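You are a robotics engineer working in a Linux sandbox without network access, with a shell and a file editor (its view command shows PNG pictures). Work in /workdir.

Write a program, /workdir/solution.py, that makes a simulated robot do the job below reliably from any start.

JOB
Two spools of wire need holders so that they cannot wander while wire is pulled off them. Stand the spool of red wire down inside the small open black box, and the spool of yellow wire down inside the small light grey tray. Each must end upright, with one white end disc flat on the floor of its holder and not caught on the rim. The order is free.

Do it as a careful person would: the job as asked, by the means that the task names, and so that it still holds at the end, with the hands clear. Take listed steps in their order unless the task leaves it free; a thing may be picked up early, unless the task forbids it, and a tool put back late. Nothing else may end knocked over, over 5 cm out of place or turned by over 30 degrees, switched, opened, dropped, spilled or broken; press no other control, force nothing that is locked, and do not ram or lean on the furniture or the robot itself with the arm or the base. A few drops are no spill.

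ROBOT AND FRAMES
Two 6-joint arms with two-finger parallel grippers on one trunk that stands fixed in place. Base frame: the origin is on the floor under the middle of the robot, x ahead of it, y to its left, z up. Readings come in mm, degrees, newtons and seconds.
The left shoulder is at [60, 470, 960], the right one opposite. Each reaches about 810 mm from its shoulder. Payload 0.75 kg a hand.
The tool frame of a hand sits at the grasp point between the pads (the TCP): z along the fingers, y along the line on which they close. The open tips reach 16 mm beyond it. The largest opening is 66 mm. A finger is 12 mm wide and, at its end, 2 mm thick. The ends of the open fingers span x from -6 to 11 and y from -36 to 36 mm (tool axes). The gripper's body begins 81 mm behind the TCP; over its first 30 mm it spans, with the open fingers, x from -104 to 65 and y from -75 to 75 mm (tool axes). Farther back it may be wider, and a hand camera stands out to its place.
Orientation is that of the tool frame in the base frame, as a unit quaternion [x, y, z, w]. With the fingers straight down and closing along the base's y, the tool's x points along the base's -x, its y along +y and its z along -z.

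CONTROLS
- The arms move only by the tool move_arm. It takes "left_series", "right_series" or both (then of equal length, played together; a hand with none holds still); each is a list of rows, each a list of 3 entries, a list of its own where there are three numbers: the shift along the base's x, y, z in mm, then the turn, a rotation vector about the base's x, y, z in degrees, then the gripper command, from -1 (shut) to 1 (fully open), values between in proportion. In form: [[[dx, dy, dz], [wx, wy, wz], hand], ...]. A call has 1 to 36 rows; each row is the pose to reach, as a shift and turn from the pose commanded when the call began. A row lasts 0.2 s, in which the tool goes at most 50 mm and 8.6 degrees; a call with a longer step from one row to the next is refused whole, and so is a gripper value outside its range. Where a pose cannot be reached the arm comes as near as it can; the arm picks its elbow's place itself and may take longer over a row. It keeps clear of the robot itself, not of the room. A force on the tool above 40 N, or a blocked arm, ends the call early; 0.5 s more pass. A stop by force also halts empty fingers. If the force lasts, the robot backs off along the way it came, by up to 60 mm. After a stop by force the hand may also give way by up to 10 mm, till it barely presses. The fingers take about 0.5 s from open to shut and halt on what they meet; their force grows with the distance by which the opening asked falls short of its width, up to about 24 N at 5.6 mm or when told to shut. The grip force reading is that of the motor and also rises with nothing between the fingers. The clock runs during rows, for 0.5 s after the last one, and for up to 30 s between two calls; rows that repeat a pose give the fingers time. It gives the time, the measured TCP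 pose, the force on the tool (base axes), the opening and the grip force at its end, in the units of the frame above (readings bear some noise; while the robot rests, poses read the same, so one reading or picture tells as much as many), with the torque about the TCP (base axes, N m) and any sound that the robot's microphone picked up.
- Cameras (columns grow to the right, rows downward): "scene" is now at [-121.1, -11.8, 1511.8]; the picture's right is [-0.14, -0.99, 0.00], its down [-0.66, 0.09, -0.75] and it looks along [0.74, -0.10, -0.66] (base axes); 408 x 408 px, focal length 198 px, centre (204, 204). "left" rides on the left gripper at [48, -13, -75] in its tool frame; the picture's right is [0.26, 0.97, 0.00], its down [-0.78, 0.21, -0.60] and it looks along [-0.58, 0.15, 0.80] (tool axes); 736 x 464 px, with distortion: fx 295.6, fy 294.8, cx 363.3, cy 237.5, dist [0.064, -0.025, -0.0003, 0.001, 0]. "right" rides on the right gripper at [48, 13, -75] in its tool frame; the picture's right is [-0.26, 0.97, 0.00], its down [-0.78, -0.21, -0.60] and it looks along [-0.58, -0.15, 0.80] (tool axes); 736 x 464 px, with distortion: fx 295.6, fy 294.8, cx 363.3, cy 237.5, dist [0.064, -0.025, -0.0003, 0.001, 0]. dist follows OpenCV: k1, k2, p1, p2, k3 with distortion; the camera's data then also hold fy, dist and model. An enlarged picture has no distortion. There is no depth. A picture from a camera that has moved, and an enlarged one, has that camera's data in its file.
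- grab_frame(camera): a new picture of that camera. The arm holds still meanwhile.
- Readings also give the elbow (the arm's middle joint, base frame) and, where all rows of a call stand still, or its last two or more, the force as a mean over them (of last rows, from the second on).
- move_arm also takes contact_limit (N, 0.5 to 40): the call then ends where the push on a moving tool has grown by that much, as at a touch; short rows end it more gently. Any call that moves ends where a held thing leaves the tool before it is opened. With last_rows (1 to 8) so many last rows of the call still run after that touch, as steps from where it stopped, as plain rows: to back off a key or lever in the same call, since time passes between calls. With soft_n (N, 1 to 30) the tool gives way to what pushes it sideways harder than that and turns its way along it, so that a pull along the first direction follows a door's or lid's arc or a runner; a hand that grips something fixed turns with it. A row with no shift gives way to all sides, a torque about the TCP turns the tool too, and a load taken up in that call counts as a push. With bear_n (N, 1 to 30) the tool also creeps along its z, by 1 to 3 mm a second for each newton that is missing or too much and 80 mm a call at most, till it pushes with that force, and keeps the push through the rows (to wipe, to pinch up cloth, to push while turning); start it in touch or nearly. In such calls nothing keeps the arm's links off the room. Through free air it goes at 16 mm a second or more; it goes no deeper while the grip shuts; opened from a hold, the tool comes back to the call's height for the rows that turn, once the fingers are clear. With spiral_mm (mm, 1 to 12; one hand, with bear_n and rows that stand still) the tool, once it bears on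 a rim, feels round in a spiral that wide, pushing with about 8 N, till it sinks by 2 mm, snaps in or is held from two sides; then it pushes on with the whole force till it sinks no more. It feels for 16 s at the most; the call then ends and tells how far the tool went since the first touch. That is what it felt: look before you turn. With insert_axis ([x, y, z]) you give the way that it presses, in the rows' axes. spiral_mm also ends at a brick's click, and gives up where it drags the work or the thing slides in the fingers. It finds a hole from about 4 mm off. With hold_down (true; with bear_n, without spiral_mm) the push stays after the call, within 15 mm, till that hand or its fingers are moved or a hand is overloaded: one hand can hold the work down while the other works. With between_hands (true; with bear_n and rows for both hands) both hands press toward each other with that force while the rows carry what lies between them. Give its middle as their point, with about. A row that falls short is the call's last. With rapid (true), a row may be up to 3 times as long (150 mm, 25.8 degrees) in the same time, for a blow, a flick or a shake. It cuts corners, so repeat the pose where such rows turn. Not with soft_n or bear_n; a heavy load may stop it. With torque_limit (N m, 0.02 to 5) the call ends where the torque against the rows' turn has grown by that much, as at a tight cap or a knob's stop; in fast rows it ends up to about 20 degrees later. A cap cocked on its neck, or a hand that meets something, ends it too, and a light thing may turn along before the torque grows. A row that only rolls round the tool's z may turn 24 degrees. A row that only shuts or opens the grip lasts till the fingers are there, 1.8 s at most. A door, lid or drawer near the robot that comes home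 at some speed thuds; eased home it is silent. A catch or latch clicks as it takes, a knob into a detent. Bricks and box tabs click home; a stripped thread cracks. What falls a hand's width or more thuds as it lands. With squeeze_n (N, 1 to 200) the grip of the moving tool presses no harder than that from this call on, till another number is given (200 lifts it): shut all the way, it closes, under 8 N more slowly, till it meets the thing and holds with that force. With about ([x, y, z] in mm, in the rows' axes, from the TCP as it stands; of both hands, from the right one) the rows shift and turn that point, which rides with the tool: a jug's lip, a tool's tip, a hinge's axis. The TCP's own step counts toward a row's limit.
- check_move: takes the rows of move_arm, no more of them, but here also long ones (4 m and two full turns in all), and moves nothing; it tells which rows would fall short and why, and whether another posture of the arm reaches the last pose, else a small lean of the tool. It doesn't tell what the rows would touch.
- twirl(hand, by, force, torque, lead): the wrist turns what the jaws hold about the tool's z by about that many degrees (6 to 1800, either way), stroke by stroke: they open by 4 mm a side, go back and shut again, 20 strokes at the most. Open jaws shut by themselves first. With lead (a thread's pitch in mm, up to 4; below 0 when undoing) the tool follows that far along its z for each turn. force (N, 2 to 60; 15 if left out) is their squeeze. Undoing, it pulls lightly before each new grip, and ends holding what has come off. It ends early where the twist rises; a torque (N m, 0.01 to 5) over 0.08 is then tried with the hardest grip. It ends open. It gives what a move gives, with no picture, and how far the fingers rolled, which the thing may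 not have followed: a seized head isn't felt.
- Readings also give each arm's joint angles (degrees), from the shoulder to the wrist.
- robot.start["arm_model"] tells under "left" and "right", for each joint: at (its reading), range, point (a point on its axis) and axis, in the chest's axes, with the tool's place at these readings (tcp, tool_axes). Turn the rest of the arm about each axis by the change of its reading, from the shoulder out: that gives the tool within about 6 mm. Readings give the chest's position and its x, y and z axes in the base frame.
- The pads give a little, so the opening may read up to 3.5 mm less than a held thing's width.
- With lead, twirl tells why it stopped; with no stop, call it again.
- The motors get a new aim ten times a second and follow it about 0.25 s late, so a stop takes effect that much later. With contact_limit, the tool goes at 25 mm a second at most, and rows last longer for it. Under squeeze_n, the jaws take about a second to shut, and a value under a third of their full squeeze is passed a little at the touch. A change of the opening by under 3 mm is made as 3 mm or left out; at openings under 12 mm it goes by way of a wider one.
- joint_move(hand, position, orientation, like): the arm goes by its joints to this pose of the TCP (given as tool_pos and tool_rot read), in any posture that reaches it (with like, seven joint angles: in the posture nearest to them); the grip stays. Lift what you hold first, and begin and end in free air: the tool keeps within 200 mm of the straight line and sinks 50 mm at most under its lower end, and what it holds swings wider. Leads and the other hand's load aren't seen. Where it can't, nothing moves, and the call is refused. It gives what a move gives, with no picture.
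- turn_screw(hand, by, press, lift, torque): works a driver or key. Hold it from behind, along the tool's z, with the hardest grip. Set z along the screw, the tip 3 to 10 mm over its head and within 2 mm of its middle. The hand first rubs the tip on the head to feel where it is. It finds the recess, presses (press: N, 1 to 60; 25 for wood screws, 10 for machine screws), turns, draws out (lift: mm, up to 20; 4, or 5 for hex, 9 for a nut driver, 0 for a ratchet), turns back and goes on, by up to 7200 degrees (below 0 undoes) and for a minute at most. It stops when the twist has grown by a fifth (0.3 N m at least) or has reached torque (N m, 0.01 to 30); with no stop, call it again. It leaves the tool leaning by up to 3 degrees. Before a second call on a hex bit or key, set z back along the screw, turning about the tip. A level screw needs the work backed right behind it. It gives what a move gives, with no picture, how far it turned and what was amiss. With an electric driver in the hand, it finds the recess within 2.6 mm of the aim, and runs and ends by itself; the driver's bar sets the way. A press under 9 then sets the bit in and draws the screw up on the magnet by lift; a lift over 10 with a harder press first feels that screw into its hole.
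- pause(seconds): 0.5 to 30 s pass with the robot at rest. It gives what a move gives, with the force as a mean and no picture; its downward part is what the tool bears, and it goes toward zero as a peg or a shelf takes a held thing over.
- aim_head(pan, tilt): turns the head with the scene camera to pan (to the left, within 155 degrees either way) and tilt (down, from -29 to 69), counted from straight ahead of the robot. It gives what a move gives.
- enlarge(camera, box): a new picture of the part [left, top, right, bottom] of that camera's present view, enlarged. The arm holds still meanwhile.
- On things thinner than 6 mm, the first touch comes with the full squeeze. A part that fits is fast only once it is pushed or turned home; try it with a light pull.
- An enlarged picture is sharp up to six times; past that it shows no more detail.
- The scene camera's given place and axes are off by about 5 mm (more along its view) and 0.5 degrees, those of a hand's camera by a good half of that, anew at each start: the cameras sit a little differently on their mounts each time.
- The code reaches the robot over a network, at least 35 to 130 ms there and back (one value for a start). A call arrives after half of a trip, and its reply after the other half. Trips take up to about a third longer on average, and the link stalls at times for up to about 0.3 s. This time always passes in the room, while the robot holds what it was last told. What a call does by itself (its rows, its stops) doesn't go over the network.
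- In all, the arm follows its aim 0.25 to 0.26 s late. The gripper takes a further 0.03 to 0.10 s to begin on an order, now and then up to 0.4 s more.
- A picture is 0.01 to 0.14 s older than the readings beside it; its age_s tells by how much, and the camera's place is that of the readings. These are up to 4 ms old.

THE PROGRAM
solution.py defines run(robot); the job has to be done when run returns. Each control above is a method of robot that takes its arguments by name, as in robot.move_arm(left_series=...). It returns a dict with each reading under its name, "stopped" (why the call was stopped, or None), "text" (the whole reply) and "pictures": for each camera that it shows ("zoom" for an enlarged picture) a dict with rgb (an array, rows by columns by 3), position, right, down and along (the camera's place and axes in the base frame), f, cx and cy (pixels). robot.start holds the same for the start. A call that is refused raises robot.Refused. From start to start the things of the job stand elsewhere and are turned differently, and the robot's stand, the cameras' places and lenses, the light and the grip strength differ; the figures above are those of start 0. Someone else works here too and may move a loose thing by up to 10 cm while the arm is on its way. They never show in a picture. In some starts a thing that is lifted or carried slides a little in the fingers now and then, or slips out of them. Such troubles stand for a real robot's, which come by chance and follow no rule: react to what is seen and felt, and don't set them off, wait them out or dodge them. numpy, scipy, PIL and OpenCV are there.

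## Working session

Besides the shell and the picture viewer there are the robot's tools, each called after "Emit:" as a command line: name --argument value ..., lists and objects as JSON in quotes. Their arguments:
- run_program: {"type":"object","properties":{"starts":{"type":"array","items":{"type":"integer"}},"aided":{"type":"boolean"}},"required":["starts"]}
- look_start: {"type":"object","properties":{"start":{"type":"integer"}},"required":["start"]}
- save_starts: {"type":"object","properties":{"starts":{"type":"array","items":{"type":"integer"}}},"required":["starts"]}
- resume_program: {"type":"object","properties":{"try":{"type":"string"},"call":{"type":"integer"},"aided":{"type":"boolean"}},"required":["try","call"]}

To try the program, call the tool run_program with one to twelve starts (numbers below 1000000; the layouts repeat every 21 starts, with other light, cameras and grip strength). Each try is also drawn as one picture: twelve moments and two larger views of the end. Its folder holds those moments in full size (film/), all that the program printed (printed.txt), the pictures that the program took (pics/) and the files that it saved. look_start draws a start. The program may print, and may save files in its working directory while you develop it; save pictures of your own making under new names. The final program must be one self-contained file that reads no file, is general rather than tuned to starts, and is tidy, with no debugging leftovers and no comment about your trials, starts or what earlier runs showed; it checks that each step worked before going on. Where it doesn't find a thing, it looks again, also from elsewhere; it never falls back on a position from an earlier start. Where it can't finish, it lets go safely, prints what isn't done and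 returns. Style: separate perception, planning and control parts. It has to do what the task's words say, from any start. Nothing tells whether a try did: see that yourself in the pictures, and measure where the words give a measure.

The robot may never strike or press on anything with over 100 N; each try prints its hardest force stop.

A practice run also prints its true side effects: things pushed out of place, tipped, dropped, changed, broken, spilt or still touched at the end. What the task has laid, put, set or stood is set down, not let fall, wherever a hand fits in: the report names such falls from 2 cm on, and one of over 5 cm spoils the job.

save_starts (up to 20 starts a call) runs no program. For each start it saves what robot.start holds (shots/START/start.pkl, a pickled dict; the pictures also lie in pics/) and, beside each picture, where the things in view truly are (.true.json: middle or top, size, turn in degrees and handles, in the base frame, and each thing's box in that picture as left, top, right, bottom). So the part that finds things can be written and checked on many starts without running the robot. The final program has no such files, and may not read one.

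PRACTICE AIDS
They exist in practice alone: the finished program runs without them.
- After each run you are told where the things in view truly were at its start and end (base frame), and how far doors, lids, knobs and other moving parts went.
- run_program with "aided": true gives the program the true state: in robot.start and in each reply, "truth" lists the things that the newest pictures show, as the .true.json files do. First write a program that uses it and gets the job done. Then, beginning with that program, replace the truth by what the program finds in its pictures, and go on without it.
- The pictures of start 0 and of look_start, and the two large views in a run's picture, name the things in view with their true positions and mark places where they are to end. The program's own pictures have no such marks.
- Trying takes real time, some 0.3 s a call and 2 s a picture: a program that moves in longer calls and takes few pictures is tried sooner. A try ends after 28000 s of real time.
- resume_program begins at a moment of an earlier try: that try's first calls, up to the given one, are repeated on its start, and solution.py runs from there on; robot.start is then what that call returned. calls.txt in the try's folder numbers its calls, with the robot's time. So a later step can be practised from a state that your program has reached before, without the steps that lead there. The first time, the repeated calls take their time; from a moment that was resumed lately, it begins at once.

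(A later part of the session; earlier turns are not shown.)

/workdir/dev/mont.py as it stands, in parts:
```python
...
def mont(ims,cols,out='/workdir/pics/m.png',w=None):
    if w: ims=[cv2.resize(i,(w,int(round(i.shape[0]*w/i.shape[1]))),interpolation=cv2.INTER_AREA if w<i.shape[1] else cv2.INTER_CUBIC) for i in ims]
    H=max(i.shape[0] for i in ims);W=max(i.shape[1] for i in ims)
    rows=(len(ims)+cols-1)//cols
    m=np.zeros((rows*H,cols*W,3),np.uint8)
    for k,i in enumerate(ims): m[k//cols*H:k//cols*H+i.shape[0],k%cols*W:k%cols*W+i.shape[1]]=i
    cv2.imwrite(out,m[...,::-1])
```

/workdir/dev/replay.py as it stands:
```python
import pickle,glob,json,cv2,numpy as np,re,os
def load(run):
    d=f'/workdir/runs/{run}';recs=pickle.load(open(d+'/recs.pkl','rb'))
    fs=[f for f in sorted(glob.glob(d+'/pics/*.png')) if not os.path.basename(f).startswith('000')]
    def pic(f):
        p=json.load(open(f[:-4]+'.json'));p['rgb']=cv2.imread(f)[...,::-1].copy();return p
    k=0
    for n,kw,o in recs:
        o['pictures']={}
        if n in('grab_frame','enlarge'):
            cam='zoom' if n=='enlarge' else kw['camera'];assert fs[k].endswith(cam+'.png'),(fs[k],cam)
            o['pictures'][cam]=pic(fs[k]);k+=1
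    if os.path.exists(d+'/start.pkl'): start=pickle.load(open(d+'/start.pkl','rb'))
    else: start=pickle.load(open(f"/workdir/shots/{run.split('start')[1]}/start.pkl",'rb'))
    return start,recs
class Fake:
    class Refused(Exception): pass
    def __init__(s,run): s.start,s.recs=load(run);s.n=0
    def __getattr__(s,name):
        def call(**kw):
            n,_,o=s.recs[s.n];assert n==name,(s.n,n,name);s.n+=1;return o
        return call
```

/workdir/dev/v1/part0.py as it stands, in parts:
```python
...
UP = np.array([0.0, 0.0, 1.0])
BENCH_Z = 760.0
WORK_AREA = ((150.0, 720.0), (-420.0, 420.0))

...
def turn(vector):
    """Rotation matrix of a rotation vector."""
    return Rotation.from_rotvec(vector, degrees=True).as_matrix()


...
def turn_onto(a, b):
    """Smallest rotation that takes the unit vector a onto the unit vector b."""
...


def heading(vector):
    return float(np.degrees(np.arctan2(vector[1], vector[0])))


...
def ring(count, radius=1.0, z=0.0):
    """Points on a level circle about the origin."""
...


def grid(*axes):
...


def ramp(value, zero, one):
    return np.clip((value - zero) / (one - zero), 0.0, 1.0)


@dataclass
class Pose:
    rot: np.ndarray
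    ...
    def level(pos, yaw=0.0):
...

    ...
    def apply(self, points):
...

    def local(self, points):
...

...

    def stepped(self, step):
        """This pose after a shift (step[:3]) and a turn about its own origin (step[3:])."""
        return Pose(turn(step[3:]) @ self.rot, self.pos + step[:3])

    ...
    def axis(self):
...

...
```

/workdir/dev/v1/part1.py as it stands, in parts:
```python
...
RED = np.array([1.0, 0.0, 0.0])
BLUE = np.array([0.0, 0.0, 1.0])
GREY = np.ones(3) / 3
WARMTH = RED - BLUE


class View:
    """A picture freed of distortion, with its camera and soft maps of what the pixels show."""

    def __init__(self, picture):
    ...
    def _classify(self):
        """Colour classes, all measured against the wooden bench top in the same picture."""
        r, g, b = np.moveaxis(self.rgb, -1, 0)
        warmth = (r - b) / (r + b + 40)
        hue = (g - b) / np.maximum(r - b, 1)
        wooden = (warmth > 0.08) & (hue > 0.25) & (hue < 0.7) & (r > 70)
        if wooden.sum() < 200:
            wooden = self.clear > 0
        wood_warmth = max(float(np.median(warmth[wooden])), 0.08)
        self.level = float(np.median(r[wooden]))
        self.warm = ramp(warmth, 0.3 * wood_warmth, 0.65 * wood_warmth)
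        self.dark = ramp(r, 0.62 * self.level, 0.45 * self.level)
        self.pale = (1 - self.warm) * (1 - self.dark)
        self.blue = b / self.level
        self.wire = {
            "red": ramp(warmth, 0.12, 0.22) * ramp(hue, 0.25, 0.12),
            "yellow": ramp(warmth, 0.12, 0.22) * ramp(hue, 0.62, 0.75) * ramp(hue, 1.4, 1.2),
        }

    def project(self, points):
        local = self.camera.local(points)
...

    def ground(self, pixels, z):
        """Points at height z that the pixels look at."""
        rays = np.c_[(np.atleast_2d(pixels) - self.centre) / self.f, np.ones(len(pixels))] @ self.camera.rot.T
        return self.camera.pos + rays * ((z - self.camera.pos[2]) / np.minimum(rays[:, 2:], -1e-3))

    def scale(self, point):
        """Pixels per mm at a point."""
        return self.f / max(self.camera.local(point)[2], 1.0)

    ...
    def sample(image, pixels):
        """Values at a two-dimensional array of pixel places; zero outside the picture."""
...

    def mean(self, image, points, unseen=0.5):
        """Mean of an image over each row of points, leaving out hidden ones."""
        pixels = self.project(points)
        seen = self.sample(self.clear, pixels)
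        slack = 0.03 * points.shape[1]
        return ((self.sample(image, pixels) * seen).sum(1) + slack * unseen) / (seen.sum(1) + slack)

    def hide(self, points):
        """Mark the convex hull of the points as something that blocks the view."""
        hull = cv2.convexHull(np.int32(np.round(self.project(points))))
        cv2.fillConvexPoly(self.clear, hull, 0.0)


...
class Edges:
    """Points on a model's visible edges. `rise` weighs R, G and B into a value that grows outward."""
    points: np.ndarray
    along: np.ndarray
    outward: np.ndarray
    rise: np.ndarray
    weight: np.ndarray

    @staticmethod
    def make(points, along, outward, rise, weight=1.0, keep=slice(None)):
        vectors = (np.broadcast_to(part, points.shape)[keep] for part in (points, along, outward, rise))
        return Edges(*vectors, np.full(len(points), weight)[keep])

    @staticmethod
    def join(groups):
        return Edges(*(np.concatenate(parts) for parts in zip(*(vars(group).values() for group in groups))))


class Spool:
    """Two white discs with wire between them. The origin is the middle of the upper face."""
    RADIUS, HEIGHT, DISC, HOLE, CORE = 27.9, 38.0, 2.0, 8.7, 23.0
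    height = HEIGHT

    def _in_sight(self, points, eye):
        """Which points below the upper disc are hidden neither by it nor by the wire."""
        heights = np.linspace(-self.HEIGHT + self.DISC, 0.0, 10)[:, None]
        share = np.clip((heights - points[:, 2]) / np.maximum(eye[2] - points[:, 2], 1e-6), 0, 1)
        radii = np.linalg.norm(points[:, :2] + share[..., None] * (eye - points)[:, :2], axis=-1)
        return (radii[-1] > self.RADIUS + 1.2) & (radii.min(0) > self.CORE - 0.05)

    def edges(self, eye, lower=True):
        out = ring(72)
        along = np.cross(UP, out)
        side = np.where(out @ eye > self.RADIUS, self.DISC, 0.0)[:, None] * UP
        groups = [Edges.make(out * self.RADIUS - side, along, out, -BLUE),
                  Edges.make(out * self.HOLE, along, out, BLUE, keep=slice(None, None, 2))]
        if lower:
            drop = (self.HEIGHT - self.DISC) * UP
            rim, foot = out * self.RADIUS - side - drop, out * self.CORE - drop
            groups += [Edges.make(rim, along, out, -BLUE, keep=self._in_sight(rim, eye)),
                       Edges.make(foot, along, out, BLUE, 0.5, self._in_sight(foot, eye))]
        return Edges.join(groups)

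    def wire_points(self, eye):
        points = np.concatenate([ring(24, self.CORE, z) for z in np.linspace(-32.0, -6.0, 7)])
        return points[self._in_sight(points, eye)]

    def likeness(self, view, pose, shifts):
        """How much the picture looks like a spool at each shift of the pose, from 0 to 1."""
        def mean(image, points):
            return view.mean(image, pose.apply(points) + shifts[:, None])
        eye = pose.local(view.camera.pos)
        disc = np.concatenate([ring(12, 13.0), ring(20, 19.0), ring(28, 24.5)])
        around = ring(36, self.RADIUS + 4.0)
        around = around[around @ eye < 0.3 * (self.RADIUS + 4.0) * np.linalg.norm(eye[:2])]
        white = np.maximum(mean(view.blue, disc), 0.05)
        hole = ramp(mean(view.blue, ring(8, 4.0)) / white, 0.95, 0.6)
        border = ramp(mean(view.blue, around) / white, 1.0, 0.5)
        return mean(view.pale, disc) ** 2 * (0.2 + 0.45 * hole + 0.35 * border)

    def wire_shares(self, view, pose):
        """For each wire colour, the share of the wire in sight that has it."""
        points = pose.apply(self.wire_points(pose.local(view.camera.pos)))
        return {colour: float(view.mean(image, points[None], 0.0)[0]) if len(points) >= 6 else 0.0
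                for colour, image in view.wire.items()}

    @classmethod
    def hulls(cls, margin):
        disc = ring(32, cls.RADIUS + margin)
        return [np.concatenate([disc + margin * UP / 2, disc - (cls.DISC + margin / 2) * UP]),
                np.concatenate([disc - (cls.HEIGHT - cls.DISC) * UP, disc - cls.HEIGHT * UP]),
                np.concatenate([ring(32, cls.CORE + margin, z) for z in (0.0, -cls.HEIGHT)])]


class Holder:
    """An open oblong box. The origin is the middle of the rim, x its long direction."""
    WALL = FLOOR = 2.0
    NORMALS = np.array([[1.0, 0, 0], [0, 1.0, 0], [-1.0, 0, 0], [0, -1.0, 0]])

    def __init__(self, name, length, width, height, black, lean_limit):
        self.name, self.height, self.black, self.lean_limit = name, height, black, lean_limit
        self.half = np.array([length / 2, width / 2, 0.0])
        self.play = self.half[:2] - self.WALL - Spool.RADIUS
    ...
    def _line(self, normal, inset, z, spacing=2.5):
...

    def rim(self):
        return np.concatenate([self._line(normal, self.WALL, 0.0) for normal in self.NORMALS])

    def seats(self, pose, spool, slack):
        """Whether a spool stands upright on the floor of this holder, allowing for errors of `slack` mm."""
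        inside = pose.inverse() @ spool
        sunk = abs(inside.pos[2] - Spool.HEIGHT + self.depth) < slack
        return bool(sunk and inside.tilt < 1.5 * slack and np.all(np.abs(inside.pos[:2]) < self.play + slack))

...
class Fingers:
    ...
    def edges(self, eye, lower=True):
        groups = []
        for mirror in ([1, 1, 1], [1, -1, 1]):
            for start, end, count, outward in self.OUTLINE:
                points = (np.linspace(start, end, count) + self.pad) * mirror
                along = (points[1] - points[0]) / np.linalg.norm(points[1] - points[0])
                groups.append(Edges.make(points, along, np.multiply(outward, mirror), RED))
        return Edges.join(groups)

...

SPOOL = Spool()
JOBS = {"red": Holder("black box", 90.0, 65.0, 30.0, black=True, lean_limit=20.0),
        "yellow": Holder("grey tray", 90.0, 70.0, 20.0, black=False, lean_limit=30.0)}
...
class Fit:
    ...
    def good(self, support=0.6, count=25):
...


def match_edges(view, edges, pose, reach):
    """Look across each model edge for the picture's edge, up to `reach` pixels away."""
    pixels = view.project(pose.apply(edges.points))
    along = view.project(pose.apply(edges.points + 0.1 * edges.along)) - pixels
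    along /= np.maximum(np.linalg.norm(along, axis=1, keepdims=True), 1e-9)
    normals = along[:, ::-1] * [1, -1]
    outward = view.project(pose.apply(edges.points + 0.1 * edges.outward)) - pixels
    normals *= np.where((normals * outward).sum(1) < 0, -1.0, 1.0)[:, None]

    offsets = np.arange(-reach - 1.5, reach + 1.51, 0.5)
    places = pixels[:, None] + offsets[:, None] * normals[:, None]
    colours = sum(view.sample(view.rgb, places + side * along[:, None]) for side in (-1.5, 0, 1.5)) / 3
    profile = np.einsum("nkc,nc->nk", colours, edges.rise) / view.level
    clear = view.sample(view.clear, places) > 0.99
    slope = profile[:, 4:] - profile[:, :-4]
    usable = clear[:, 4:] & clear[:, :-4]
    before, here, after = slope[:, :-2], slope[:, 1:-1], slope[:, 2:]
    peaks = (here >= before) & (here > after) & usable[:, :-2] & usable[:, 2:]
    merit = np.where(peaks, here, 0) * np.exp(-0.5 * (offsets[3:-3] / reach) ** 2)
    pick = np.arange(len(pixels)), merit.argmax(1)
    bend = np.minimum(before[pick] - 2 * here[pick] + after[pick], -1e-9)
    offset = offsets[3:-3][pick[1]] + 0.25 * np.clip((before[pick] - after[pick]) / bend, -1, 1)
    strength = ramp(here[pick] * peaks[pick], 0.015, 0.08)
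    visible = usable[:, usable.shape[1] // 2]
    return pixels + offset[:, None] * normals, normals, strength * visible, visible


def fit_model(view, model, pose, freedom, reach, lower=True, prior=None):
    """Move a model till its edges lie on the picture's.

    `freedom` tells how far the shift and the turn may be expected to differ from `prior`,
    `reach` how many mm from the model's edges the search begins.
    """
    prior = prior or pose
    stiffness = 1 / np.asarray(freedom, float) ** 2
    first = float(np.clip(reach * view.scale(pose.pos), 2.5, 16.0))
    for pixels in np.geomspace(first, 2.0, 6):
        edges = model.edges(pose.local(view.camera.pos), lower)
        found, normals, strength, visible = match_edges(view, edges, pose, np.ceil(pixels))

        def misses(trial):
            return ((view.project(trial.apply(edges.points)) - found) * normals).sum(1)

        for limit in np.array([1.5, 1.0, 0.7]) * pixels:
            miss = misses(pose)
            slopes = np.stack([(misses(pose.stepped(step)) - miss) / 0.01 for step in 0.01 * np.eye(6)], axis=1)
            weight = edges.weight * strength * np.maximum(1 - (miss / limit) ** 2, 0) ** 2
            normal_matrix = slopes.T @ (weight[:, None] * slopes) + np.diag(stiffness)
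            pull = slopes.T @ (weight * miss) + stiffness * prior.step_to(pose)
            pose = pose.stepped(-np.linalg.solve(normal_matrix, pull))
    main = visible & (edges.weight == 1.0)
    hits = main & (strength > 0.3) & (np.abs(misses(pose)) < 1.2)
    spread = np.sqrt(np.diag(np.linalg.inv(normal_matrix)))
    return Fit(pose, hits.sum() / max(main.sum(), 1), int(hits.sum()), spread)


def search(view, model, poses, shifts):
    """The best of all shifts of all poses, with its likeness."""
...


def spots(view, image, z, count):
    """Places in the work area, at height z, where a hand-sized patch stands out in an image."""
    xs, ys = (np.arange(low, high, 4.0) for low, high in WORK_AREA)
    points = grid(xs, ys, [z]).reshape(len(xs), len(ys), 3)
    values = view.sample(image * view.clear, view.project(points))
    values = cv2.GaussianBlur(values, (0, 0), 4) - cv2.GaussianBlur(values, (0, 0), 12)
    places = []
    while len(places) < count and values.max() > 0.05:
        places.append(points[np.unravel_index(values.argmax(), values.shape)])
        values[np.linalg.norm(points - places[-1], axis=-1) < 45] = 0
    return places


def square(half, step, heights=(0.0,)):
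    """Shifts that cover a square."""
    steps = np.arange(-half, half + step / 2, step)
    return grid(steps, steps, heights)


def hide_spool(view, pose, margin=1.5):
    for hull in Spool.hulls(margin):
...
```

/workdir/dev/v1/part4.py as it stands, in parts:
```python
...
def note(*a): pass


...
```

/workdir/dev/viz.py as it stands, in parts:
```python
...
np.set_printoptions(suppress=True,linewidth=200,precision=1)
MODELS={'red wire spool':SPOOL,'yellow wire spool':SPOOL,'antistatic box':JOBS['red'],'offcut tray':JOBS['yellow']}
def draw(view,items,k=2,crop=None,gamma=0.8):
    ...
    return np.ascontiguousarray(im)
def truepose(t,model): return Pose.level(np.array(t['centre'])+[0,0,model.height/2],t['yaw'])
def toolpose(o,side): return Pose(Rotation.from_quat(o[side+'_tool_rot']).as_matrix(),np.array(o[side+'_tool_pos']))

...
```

```bash
cd /workdir/dev; python3 - <<'E'
import re
s=open('part0.py').read()
s=s.replace('''WORK_AREA = ((150.0, 720.0), (-420.0, 420.0))''','''WORK_AREA = ((150.0, 720.0), (-600.0, 600.0))''')
s=s.replace('''def heading(vector):''','''def swing(axis, a, b):
    """Angle by which a must turn about the unit axis to point as b does."""
    return float(np.degrees(np.arctan2(axis @ np.cross(a, b), a @ b - (a @ axis) * (b @ axis))))


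def unit(vectors):
    return vectors / np.maximum(np.linalg.norm(vectors, axis=-1, keepdims=True), 1e-9)


def heading(vector):''')
s=s.replace('''def ramp(value''','''def square(half, step, heights=(0.0,)):
    """Shifts that cover a level square."""
    steps = np.arange(-half, half + step / 2, step)
    return grid(steps, steps, heights)


def ramp(value''')
s=s.replace('''    def stepped(self, step):''','''    def spun(self, angle):
        """This pose turned about its own z."""
        return Pose(self.rot @ turn(UP * angle), self.pos)

    def flipped(self):
        return Pose(self.rot * [1, -1, -1], self.pos)

    def stepped(self, step):''')
open('part0.py','w').write(s)

s=open('part1.py').read()
a=s.index('class Spool:');b=s.index('class Holder:')
s=s[:a]+'''class Spool:
    """Two white discs with wire between them. The origin is its middle, z its axis."""
    RADIUS, HALF, DISC, HOLE, CORE = 27.9, 19.0, 2.0, 8.7, 23.0
    INNER = HALF - DISC
    WIRE, BORE, NOTHING, WHITE = range(4)
    DRUMS = ((INNER, HALF, RADIUS, WHITE), (-HALF, -INNER, RADIUS, WHITE), (-INNER, INNER, CORE, WIRE))

    def __init__(self, colour=None):
        self.colour = colour

    @classmethod
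    def hang(cls, rot):
        """How far the lowest point of a spool so turned lies below its middle."""
        return float(cls.HALF * abs(rot[2, 2]) + cls.RADIUS * np.linalg.norm(rot[:2, 2]))

    @classmethod
    def hulls(cls, margin=0.0):
        return [np.concatenate([ring(32, radius + margin, z) for z in (low - margin / 2, high + margin / 2)])
                for low, high, radius, _ in cls.DRUMS]

    def _trace(self, eye, points):
        """What the ray from the eye through each point meets first."""
        rays = points - eye + 1e-9
        spread, toward = (rays[:, :2] ** 2).sum(1), -rays[:, :2] @ eye[:2]
        kind, nearest = np.full(len(rays), self.NOTHING), np.full(len(rays), 1e3)
        for low, high, radius, surface in self.DRUMS:
            chord = np.sqrt(np.maximum(toward ** 2 - spread * (eye[:2] @ eye[:2] - radius ** 2), 0.0))
            ends = np.sort((np.array([low, high]) - eye[2]) / rays[:, 2:], axis=1)
            enter = np.maximum(ends[:, 0], (toward - chord) / spread)
            first = (enter < np.minimum(ends[:, 1], (toward + chord) / spread)) & (enter < nearest)
            kind[first], nearest[first] = surface, enter[first]
        off_axis = np.linalg.norm(eye[:2] + nearest[:, None] * rays[:, :2], axis=1)
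        return np.where((kind == self.WHITE) & (off_axis < self.HOLE), self.BORE, kind)

    def _contour(self, eye, points, along, weight):
        """Those points that show as a clean edge. The later of the surfaces' numbers is the bluer side."""
        across = unit(np.cross(along, points - eye))
        sides = [self._trace(eye, points + step * across) for step in (-1.2, -0.05, 0.05, 1.2)]
        clean = (sides[0] == sides[1]) & (sides[1] != sides[2]) & (sides[2] == sides[3])
        return Edges.make(points, along, across * np.sign(sides[2] - sides[1])[:, None], BLUE, weight, clean)

    def edges(self, eye):
        groups = []
        for count, radius, heights, weight in ((72, self.RADIUS, (self.HALF, self.INNER), 1.0),
                                               (36, self.HOLE, (self.HALF,), 1.0),
                                               (72, self.CORE, (self.INNER,), 0.5)):
            points = np.concatenate([ring(count, radius, end * z) for z in heights for end in (1, -1)])
            groups.append(self._contour(eye, points, np.cross(UP, points) / radius, weight))
        flank = np.degrees(np.arccos(self.CORE / max(np.linalg.norm(eye[:2]), self.CORE)))
        line = grid([self.CORE], [0.0], np.linspace(-14.0, 14.0, 12))
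        points = np.concatenate([line @ turn(UP * (heading(eye) + angle)).T for angle in (flank, -flank)])
        return Edges.join(groups + [self._contour(eye, points, UP, 0.5)])

    def _patches(self, pose, view):
        """Points that show in the picture well inside each kind of surface, and just outside the spool."""
        eye = pose.local(view.camera.pos)
        points = square(42, 1.5).reshape(57, 57, 3) @ turn_onto(UP, unit(eye)).T
        kinds = self._trace(eye, points.reshape(-1, 3)).reshape(57, 57)
        near = cv2.dilate(np.uint8(kinds != self.NOTHING), np.ones((9, 9), np.uint8))
        masks = [cv2.erode(np.uint8(kinds == kind), np.ones((3, 3), np.uint8)) & near for kind in range(4)]
        return [pose.apply(points[::2, ::2][mask[::2, ::2] > 0]) for mask in masks]

    def likeness(self, view, pose, shifts):
        """How much the picture looks like this spool at each shift of the pose, from 0 to 1."""
        patches = self._patches(pose, view)
        wire, bore, around, white = (points + shifts[:, None] for points in patches)
        bright = np.maximum(view.mean(view.blue, white, 1.0), 0.05)
        colour = view.wire.get(self.colour, np.zeros_like(view.blue))
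        marks = [view.mean(colour, wire),
                 ramp(view.mean(view.blue, bore) / bright, 0.95, 0.6),
                 ramp(view.mean(view.blue, around) / bright, 1.0, 0.5) * (1 - view.mean(colour, around, 0.0)),
                 view.mean(view.pale, white)]
        weights = np.sqrt([len(points) for points in patches]) * [bool(self.colour), 1, 1, 1]
        return np.average(marks, axis=0, weights=weights) ** 2

    def wire_share(self, view, pose):
        """The share of the wire in sight that has this spool's colour; one half if none is in sight."""
        return float(view.mean(view.wire[self.colour], self._patches(pose, view)[self.WIRE][None])[0])


'''+s[b:]
s=s.replace('''        pixels = self.project(points)
        seen = self.sample(self.clear, pixels)
        slack = 0.03 * points.shape[1]
''','''        if not points.size:
            return np.full(len(points), unseen)
        pixels = self.project(points)
        seen = self.sample(self.clear, pixels)
        slack = 0.03 * points.shape[1] + 0.5
''')
a=s.index('    def ground(');b=s.index('    def scale(')
s=s[:a]+s[b:]
s=s.replace('''        self.warm = ramp(''','''        self.warm = ramp(''')
s=s.replace('''ramp(hue, 1.4, 1.2),
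        }
''','''ramp(hue, 1.4, 1.2),
        }
        self.wood = self.warm * (1 - self.dark) * ramp(hue, 0.2, 0.28) * ramp(hue, 0.75, 0.67)
''')
s=s.replace('''    def hide(self, points):
        """Mark the convex hull of the points as something that blocks the view."""
        hull = cv2.convexHull(np.int32(np.round(self.project(points))))
        cv2.fillConvexPoly(self.clear, hull, 0.0)
''','''    def hide(self, pose, hulls):
        """Blank out a thing made of convex hulls, so that it is not taken for what lies behind it."""
        for hull in hulls:
            outline = cv2.convexHull(np.int32(np.round(self.project(pose.apply(hull)))))
            cv2.fillConvexPoly(self.clear, outline, 0.0)
''')
s=s.replace('''    """Points on a model's visible edges. `rise` weighs R, G and B into a value that grows outward."""''','''    """Points on a model's visible edges. `rise` weighs R, G and B into a value that grows toward `across`."""''')
s=s.replace('    outward: np.ndarray','    across: np.ndarray').replace('def make(points, along, outward,','def make(points, along, across,').replace('(points, along, outward, rise))','(points, along, across, rise))')
s=s.replace('''    outward = view.project(pose.apply(edges.points + 0.1 * edges.outward)) - pixels
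    normals *= np.where((normals * outward)''','''    across = view.project(pose.apply(edges.points + 0.1 * edges.across)) - pixels
    normals *= np.where((normals * across)''')
s=s.replace('''    along = view.project(pose.apply(edges.points + 0.1 * edges.along)) - pixels
    along /= np.maximum(np.linalg.norm(along, axis=1, keepdims=True), 1e-9)
''','''    along = unit(view.project(pose.apply(edges.points + 0.1 * edges.along)) - pixels)
''')
s=s.replace('def edges(self, eye, lower=True)','def edges(self, eye)').replace('reach, lower=True, prior=None','reach, prior=None').replace('view.camera.pos), lower)','view.camera.pos))')
s=s.replace('''    def rim(self):
        return np.concatenate([self._line(normal, self.WALL, 0.0) for normal in self.NORMALS])
''','''    def walls(self):
        return np.concatenate([self._line(normal, inset, -share * self.height, 4.0) for normal in self.NORMALS
                               for inset, share in ((0.0, 0.0), (self.WALL, 0.0), (1.0, 0.3), (1.0, 0.6))])
''')
s=s.replace('''        sunk = abs(inside.pos[2] - Spool.HEIGHT + self.depth) < slack''','''        sunk = abs(inside.pos[2] - Spool.HALF + self.depth) < slack''')
s=s.replace('''                along = (points[1] - points[0]) / np.linalg.norm(points[1] - points[0])
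                groups.append(Edges.make(points, along, np.multiply''','''                groups.append(Edges.make(points, unit(points[1] - points[0]), np.multiply''')
a=s.index('SPOOL = Spool()');b=s.index('@dataclass\nclass Fit')
s=s[:a]+'''HOLDERS = {"red": Holder("black box", 90.0, 65.0, 30.0, black=True, lean_limit=20.0),
           "yellow": Holder("grey tray", 90.0, 70.0, 20.0, black=False, lean_limit=30.0)}
SPOOLS = {colour: Spool(colour) for colour in HOLDERS}


'''+s[b:]
a=s.index('def spots(')
s=s[:a]+'''def bench_map(view, image, z):
    """Points 4 mm apart over the work area at height z, and what an image shows at them."""
    xs, ys = (np.arange(low, high, 4.0) for low, high in WORK_AREA)
    points = grid(xs, ys, [z]).reshape(len(xs), len(ys), 3)
    return points, view.sample(image * view.clear, view.project(points))


def spots(view, image, z, count):
    """Places at height z where a patch of about a spool's size stands out in an image."""
    points, values = bench_map(view, image, z)
    values = cv2.GaussianBlur(values, (0, 0), 4) - cv2.GaussianBlur(values, (0, 0), 12)
    places = []
    while len(places) < count and values.max() > 0.03:
        places.append(points[np.unravel_index(values.argmax(), values.shape)])
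        values[np.linalg.norm(points - places[-1], axis=-1) < 45] = 0
    return places


def free_places(view):
    """Points on the bench with bare wood all around them, and how far that reaches."""
    points, wood = bench_map(view, view.wood, BENCH_Z)
    bare = np.pad(np.uint8(cv2.medianBlur(wood, 3) > 0.3), 1)
    room = 4.0 * cv2.distanceTransform(bare, cv2.DIST_L2, 5)[1:-1, 1:-1]
    return points[room > 55], room[room > 55]


def find_standing(view):
    """All spools, of any colour, that stand upright on the bench or in a holder."""
    found, model = [], Spool()
    for spot in spots(view, view.pale * np.minimum(view.blue, 1.0), BENCH_Z + 2 * Spool.HALF, 20):
        pose, likeness = search(view, model, [Pose.level(spot - Spool.HALF * UP)], square(21, 3))
        if likeness > 0.55:
            fit = fit_model(view, model, pose, STANDING, 4)
            if fit.good(0.65) and all(np.linalg.norm(fit.pose.pos - other.pos) > 40 for other in found):
                found.append(fit.pose)
    return found


def attitudes(place):
    """Poses with the axis in all directions, about 15 degrees apart."""
    poses = [Pose.level(place)]
    for tilt in range(15, 91, 15):
        for direction in ring(round(24 * np.sin(np.radians(tilt)))):
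            poses.append(Pose(turn(direction * tilt), place))
    return poses


def find_spool(view, model, place):
    """The pose of this spool near a place, standing, leaning or lying, or None."""
    pose, _ = search(view, model, attitudes(place), square(24, 4))
    pose, _ = search(view, model, attitudes(pose.pos), square(4, 2))
    fit = fit_model(view, model, pose, AT_KNOWN_HEIGHT, 4)
    likeness = model.likeness(view, fit.pose, np.zeros((1, 3)))[0]
    note('spool', view, model, fit, pose)
    note('  likeness', likeness, 'wire', model.wire_share(view, fit.pose), 'tilt', fit.pose.tilt)
    if not (fit.good(0.45) and likeness > 0.4 and model.wire_share(view, fit.pose) > 0.3):
        return None
    pose = fit.pose if fit.pose.tilt <= 90 else fit.pose.flipped()
    rot = np.eye(3) if pose.tilt < 9 else pose.rot
    sight = pose.pos - view.camera.pos
    return Pose(rot, pose.pos + sight * (BENCH_Z + Spool.hang(rot) - pose.pos[2]) / sight[2])


def find_holder(view, holder, spools):
    """The holder's pose, or None. The spools must have been blanked out in the view."""
    seeds = spots(view, view.dark if holder.black else view.pale, BENCH_Z + holder.height / 2, 12)
    candidates = []
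    for x, y, _ in seeds + [spool.pos for spool in spools]:
        poses = [Pose.level([x, y, BENCH_Z + holder.height], yaw) for yaw in range(0, 180, 12)]
        candidates.append(search(view, holder, poses, square(20, 4)))
    best, best_merit = None, 0.0
    for pose, _ in sorted(candidates, key=lambda candidate: -candidate[1])[:3]:
        fit = fit_model(view, holder, pose, STANDING, 5)
        likeness = holder.likeness(view, fit.pose, np.zeros((1, 3)))[0]
        if fit.good(0.65) and likeness > 0.45 and likeness * fit.support > best_merit:
            best, best_merit = fit.pose, likeness * fit.support
    return best
'''
s=s.replace('''WARMTH = RED - BLUE
''','''WARMTH = RED - BLUE

# How far a thing's shift and turn may be expected to differ from what is assumed.
STANDING = [20.0, 20.0, 0.01, 0.01, 0.01, 20.0]
AT_KNOWN_HEIGHT = [20.0, 20.0, 0.01, 15.0, 15.0, 15.0]
''')
s=s.replace('#---\n','def note(*a): HOOK[0](*a)\nHOOK=[lambda *a: None]\n#---\n',1)
open('part1.py','w').write(s)
s=open('viz.py').read()
s=s.replace("{'red wire spool':SPOOL,'yellow wire spool':SPOOL,'antistatic box':JOBS['red'],'offcut tray':JOBS['yellow']}","{'red wire spool':SPOOLS['red'],'yellow wire spool':SPOOLS['yellow'],'antistatic box':HOLDERS['red'],'offcut tray':HOLDERS['yellow']}")
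s=s[:s.index('def truepose')]
open('viz.py','w').write(s)
E
cat > t5.py <<'E'
import sys,time,glob,json
from viz import *
import part1 as P
from replay import load
def L(f):
    p=json.load(open(f[:-4]+'.json'));p['rgb']=cv2.imread(f)[...,::-1].copy();return p
ims=[]
for s in [0,1,2,4,5,6,7,8,9,10]:
    fs=sorted(glob.glob(f'/workdir/runs/008_start{s}/pics/*zoom.png'))
    for f in (fs[0],fs[-1]):
        t=time.time();v=View(L(f));st=find_standing(v);items=[(Spool(),p,(0,255,0)) for p in st]
        out=[]
        for p in st:
            out.append('%.2f/%.2f r%.2f y%.2f'%(Spool().likeness(v,p,np.zeros((1,3)))[0],fit_model(v,Spool(),p,STANDING,2).support,SPOOLS['red'].wire_share(v,p),SPOOLS['yellow'].wire_share(v,p)))
        pts,room=free_places(v)
        for p in st: v.hide(p,Spool.hulls(1.5))
        for c,h in HOLDERS.items():
            p=find_holder(v,h,st)
            if p: items.append((h,p,(255,0,255)));out.append('%s %.2f'%(c,h.likeness(v,p,np.zeros((1,3)))[0]))
        print(s,out,'%.1fs'%(time.time()-t))
        im=draw(v,items,k=1.3)
        for u in v.project(pts[::3]): cv2.circle(im,tuple(int(x) for x in u*1.3),0,(0,255,255),-1)
        if f==fs[-1] and s in (0,1,4,7,8,9): ims.append(im[60:420])
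mont(ims,3)
E
python3 t5.py
```

```text
0 ['0.98/1.00 r0.02 y0.96', '0.97/1.00 r0.93 y0.02', '0.97/1.00 r0.02 y0.02', 'red 0.87', 'yellow 0.87'] 1.3s
0 ['0.96/1.00 r0.89 y0.02', '0.95/0.99 r0.02 y0.02', 'red 0.77'] 1.1s
1 ['0.98/1.00 r0.98 y0.02', '0.98/1.00 r0.02 y0.98', '0.98/1.00 r0.02 y0.02', 'red 0.86', 'yellow 0.88'] 1.3s
1 ['0.98/1.00 r0.02 y0.02', '0.98/0.90 r0.02 y0.95', 'red 0.68', 'yellow 0.81'] 1.1s
2 ['0.98/1.00 r0.94 y0.02', '0.99/1.00 r0.02 y0.02', '0.98/1.00 r0.02 y0.96', 'red 0.90', 'yellow 0.80'] 1.1s
2 ['0.95/0.77 r0.63 y0.02', '0.99/1.00 r0.02 y0.02', '0.96/0.94 r0.02 y0.96', 'red 0.86', 'yellow 0.71'] 1.2s
4 ['0.99/1.00 r0.02 y0.02', '0.98/1.00 r0.97 y0.02', '0.98/1.00 r0.02 y0.98', 'red 0.92', 'yellow 0.82'] 1.2s
4 ['0.99/1.00 r0.02 y0.02', '0.98/1.00 r0.96 y0.02', '0.91/0.91 r0.02 y0.98', 'red 0.88', 'yellow 0.68'] 1.2s
5 ['0.95/0.99 r0.97 y0.02', '0.99/1.00 r0.02 y0.02', '0.98/1.00 r0.02 y0.98', 'red 0.82', 'yellow 0.84'] 1.2s
5 ['0.99/1.00 r0.02 y0.02', '0.85/0.81 r0.02 y0.97', '0.97/0.98 r0.91 y0.02', 'red 0.77', 'yellow 0.74'] 1.2s
6 ['0.99/1.00 r0.02 y0.02', '0.98/0.99 r0.96 y0.02', '0.98/1.00 r0.02 y0.96', 'red 0.93', 'yellow 0.77'] 1.2s
6 ['0.94/0.69 r0.76 y0.02', '0.99/1.00 r0.02 y0.02', '0.95/0.94 r0.02 y0.96', 'red 0.91', 'yellow 0.66'] 1.2s
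7 ['0.99/1.00 r0.02 y0.02', '0.98/1.00 r0.02 y0.96', '0.98/1.00 r0.92 y0.02', 'red 0.92', 'yellow 0.63'] 1.2s
7 ['0.98/0.99 r0.80 y0.02', '0.99/1.00 r0.02 y0.02', '0.97/0.91 r0.02 y0.93', 'red 0.89', 'yellow 0.52'] 1.2s
8 ['0.98/1.00 r0.93 y0.02', '0.99/1.00 r0.02 y0.02', '0.98/1.00 r0.02 y0.95', 'red 0.82', 'yellow 0.86'] 1.2s
8 ['0.99/1.00 r0.02 y0.02', '0.89/0.84 r0.02 y0.94', '0.93/1.00 r0.91 y0.02', 'red 0.78', 'yellow 0.76'] 1.2s
9 ['0.98/1.00 r0.98 y0.02', '0.99/0.99 r0.02 y0.02', '0.98/1.00 r0.02 y0.97', 'red 0.89', 'yellow 0.86'] 1.3s
9 ['0.97/1.00 r0.96 y0.02', '0.99/1.00 r0.02 y0.02', '0.98/0.87 r0.02 y0.96', 'red 0.85', 'yellow 0.72'] 1.2s
10 ['0.98/1.00 r0.96 y0.02', '0.99/1.00 r0.02 y0.02', '0.98/1.00 r0.02 y0.96', 'red 0.90', 'yellow 0.87'] 1.3s
10 ['0.95/0.94 r0.88 y0.02', '0.99/1.00 r0.02 y0.02', '0.97/0.94 r0.02 y0.96', 'red 0.84', 'yellow 0.74'] 1.2s
```

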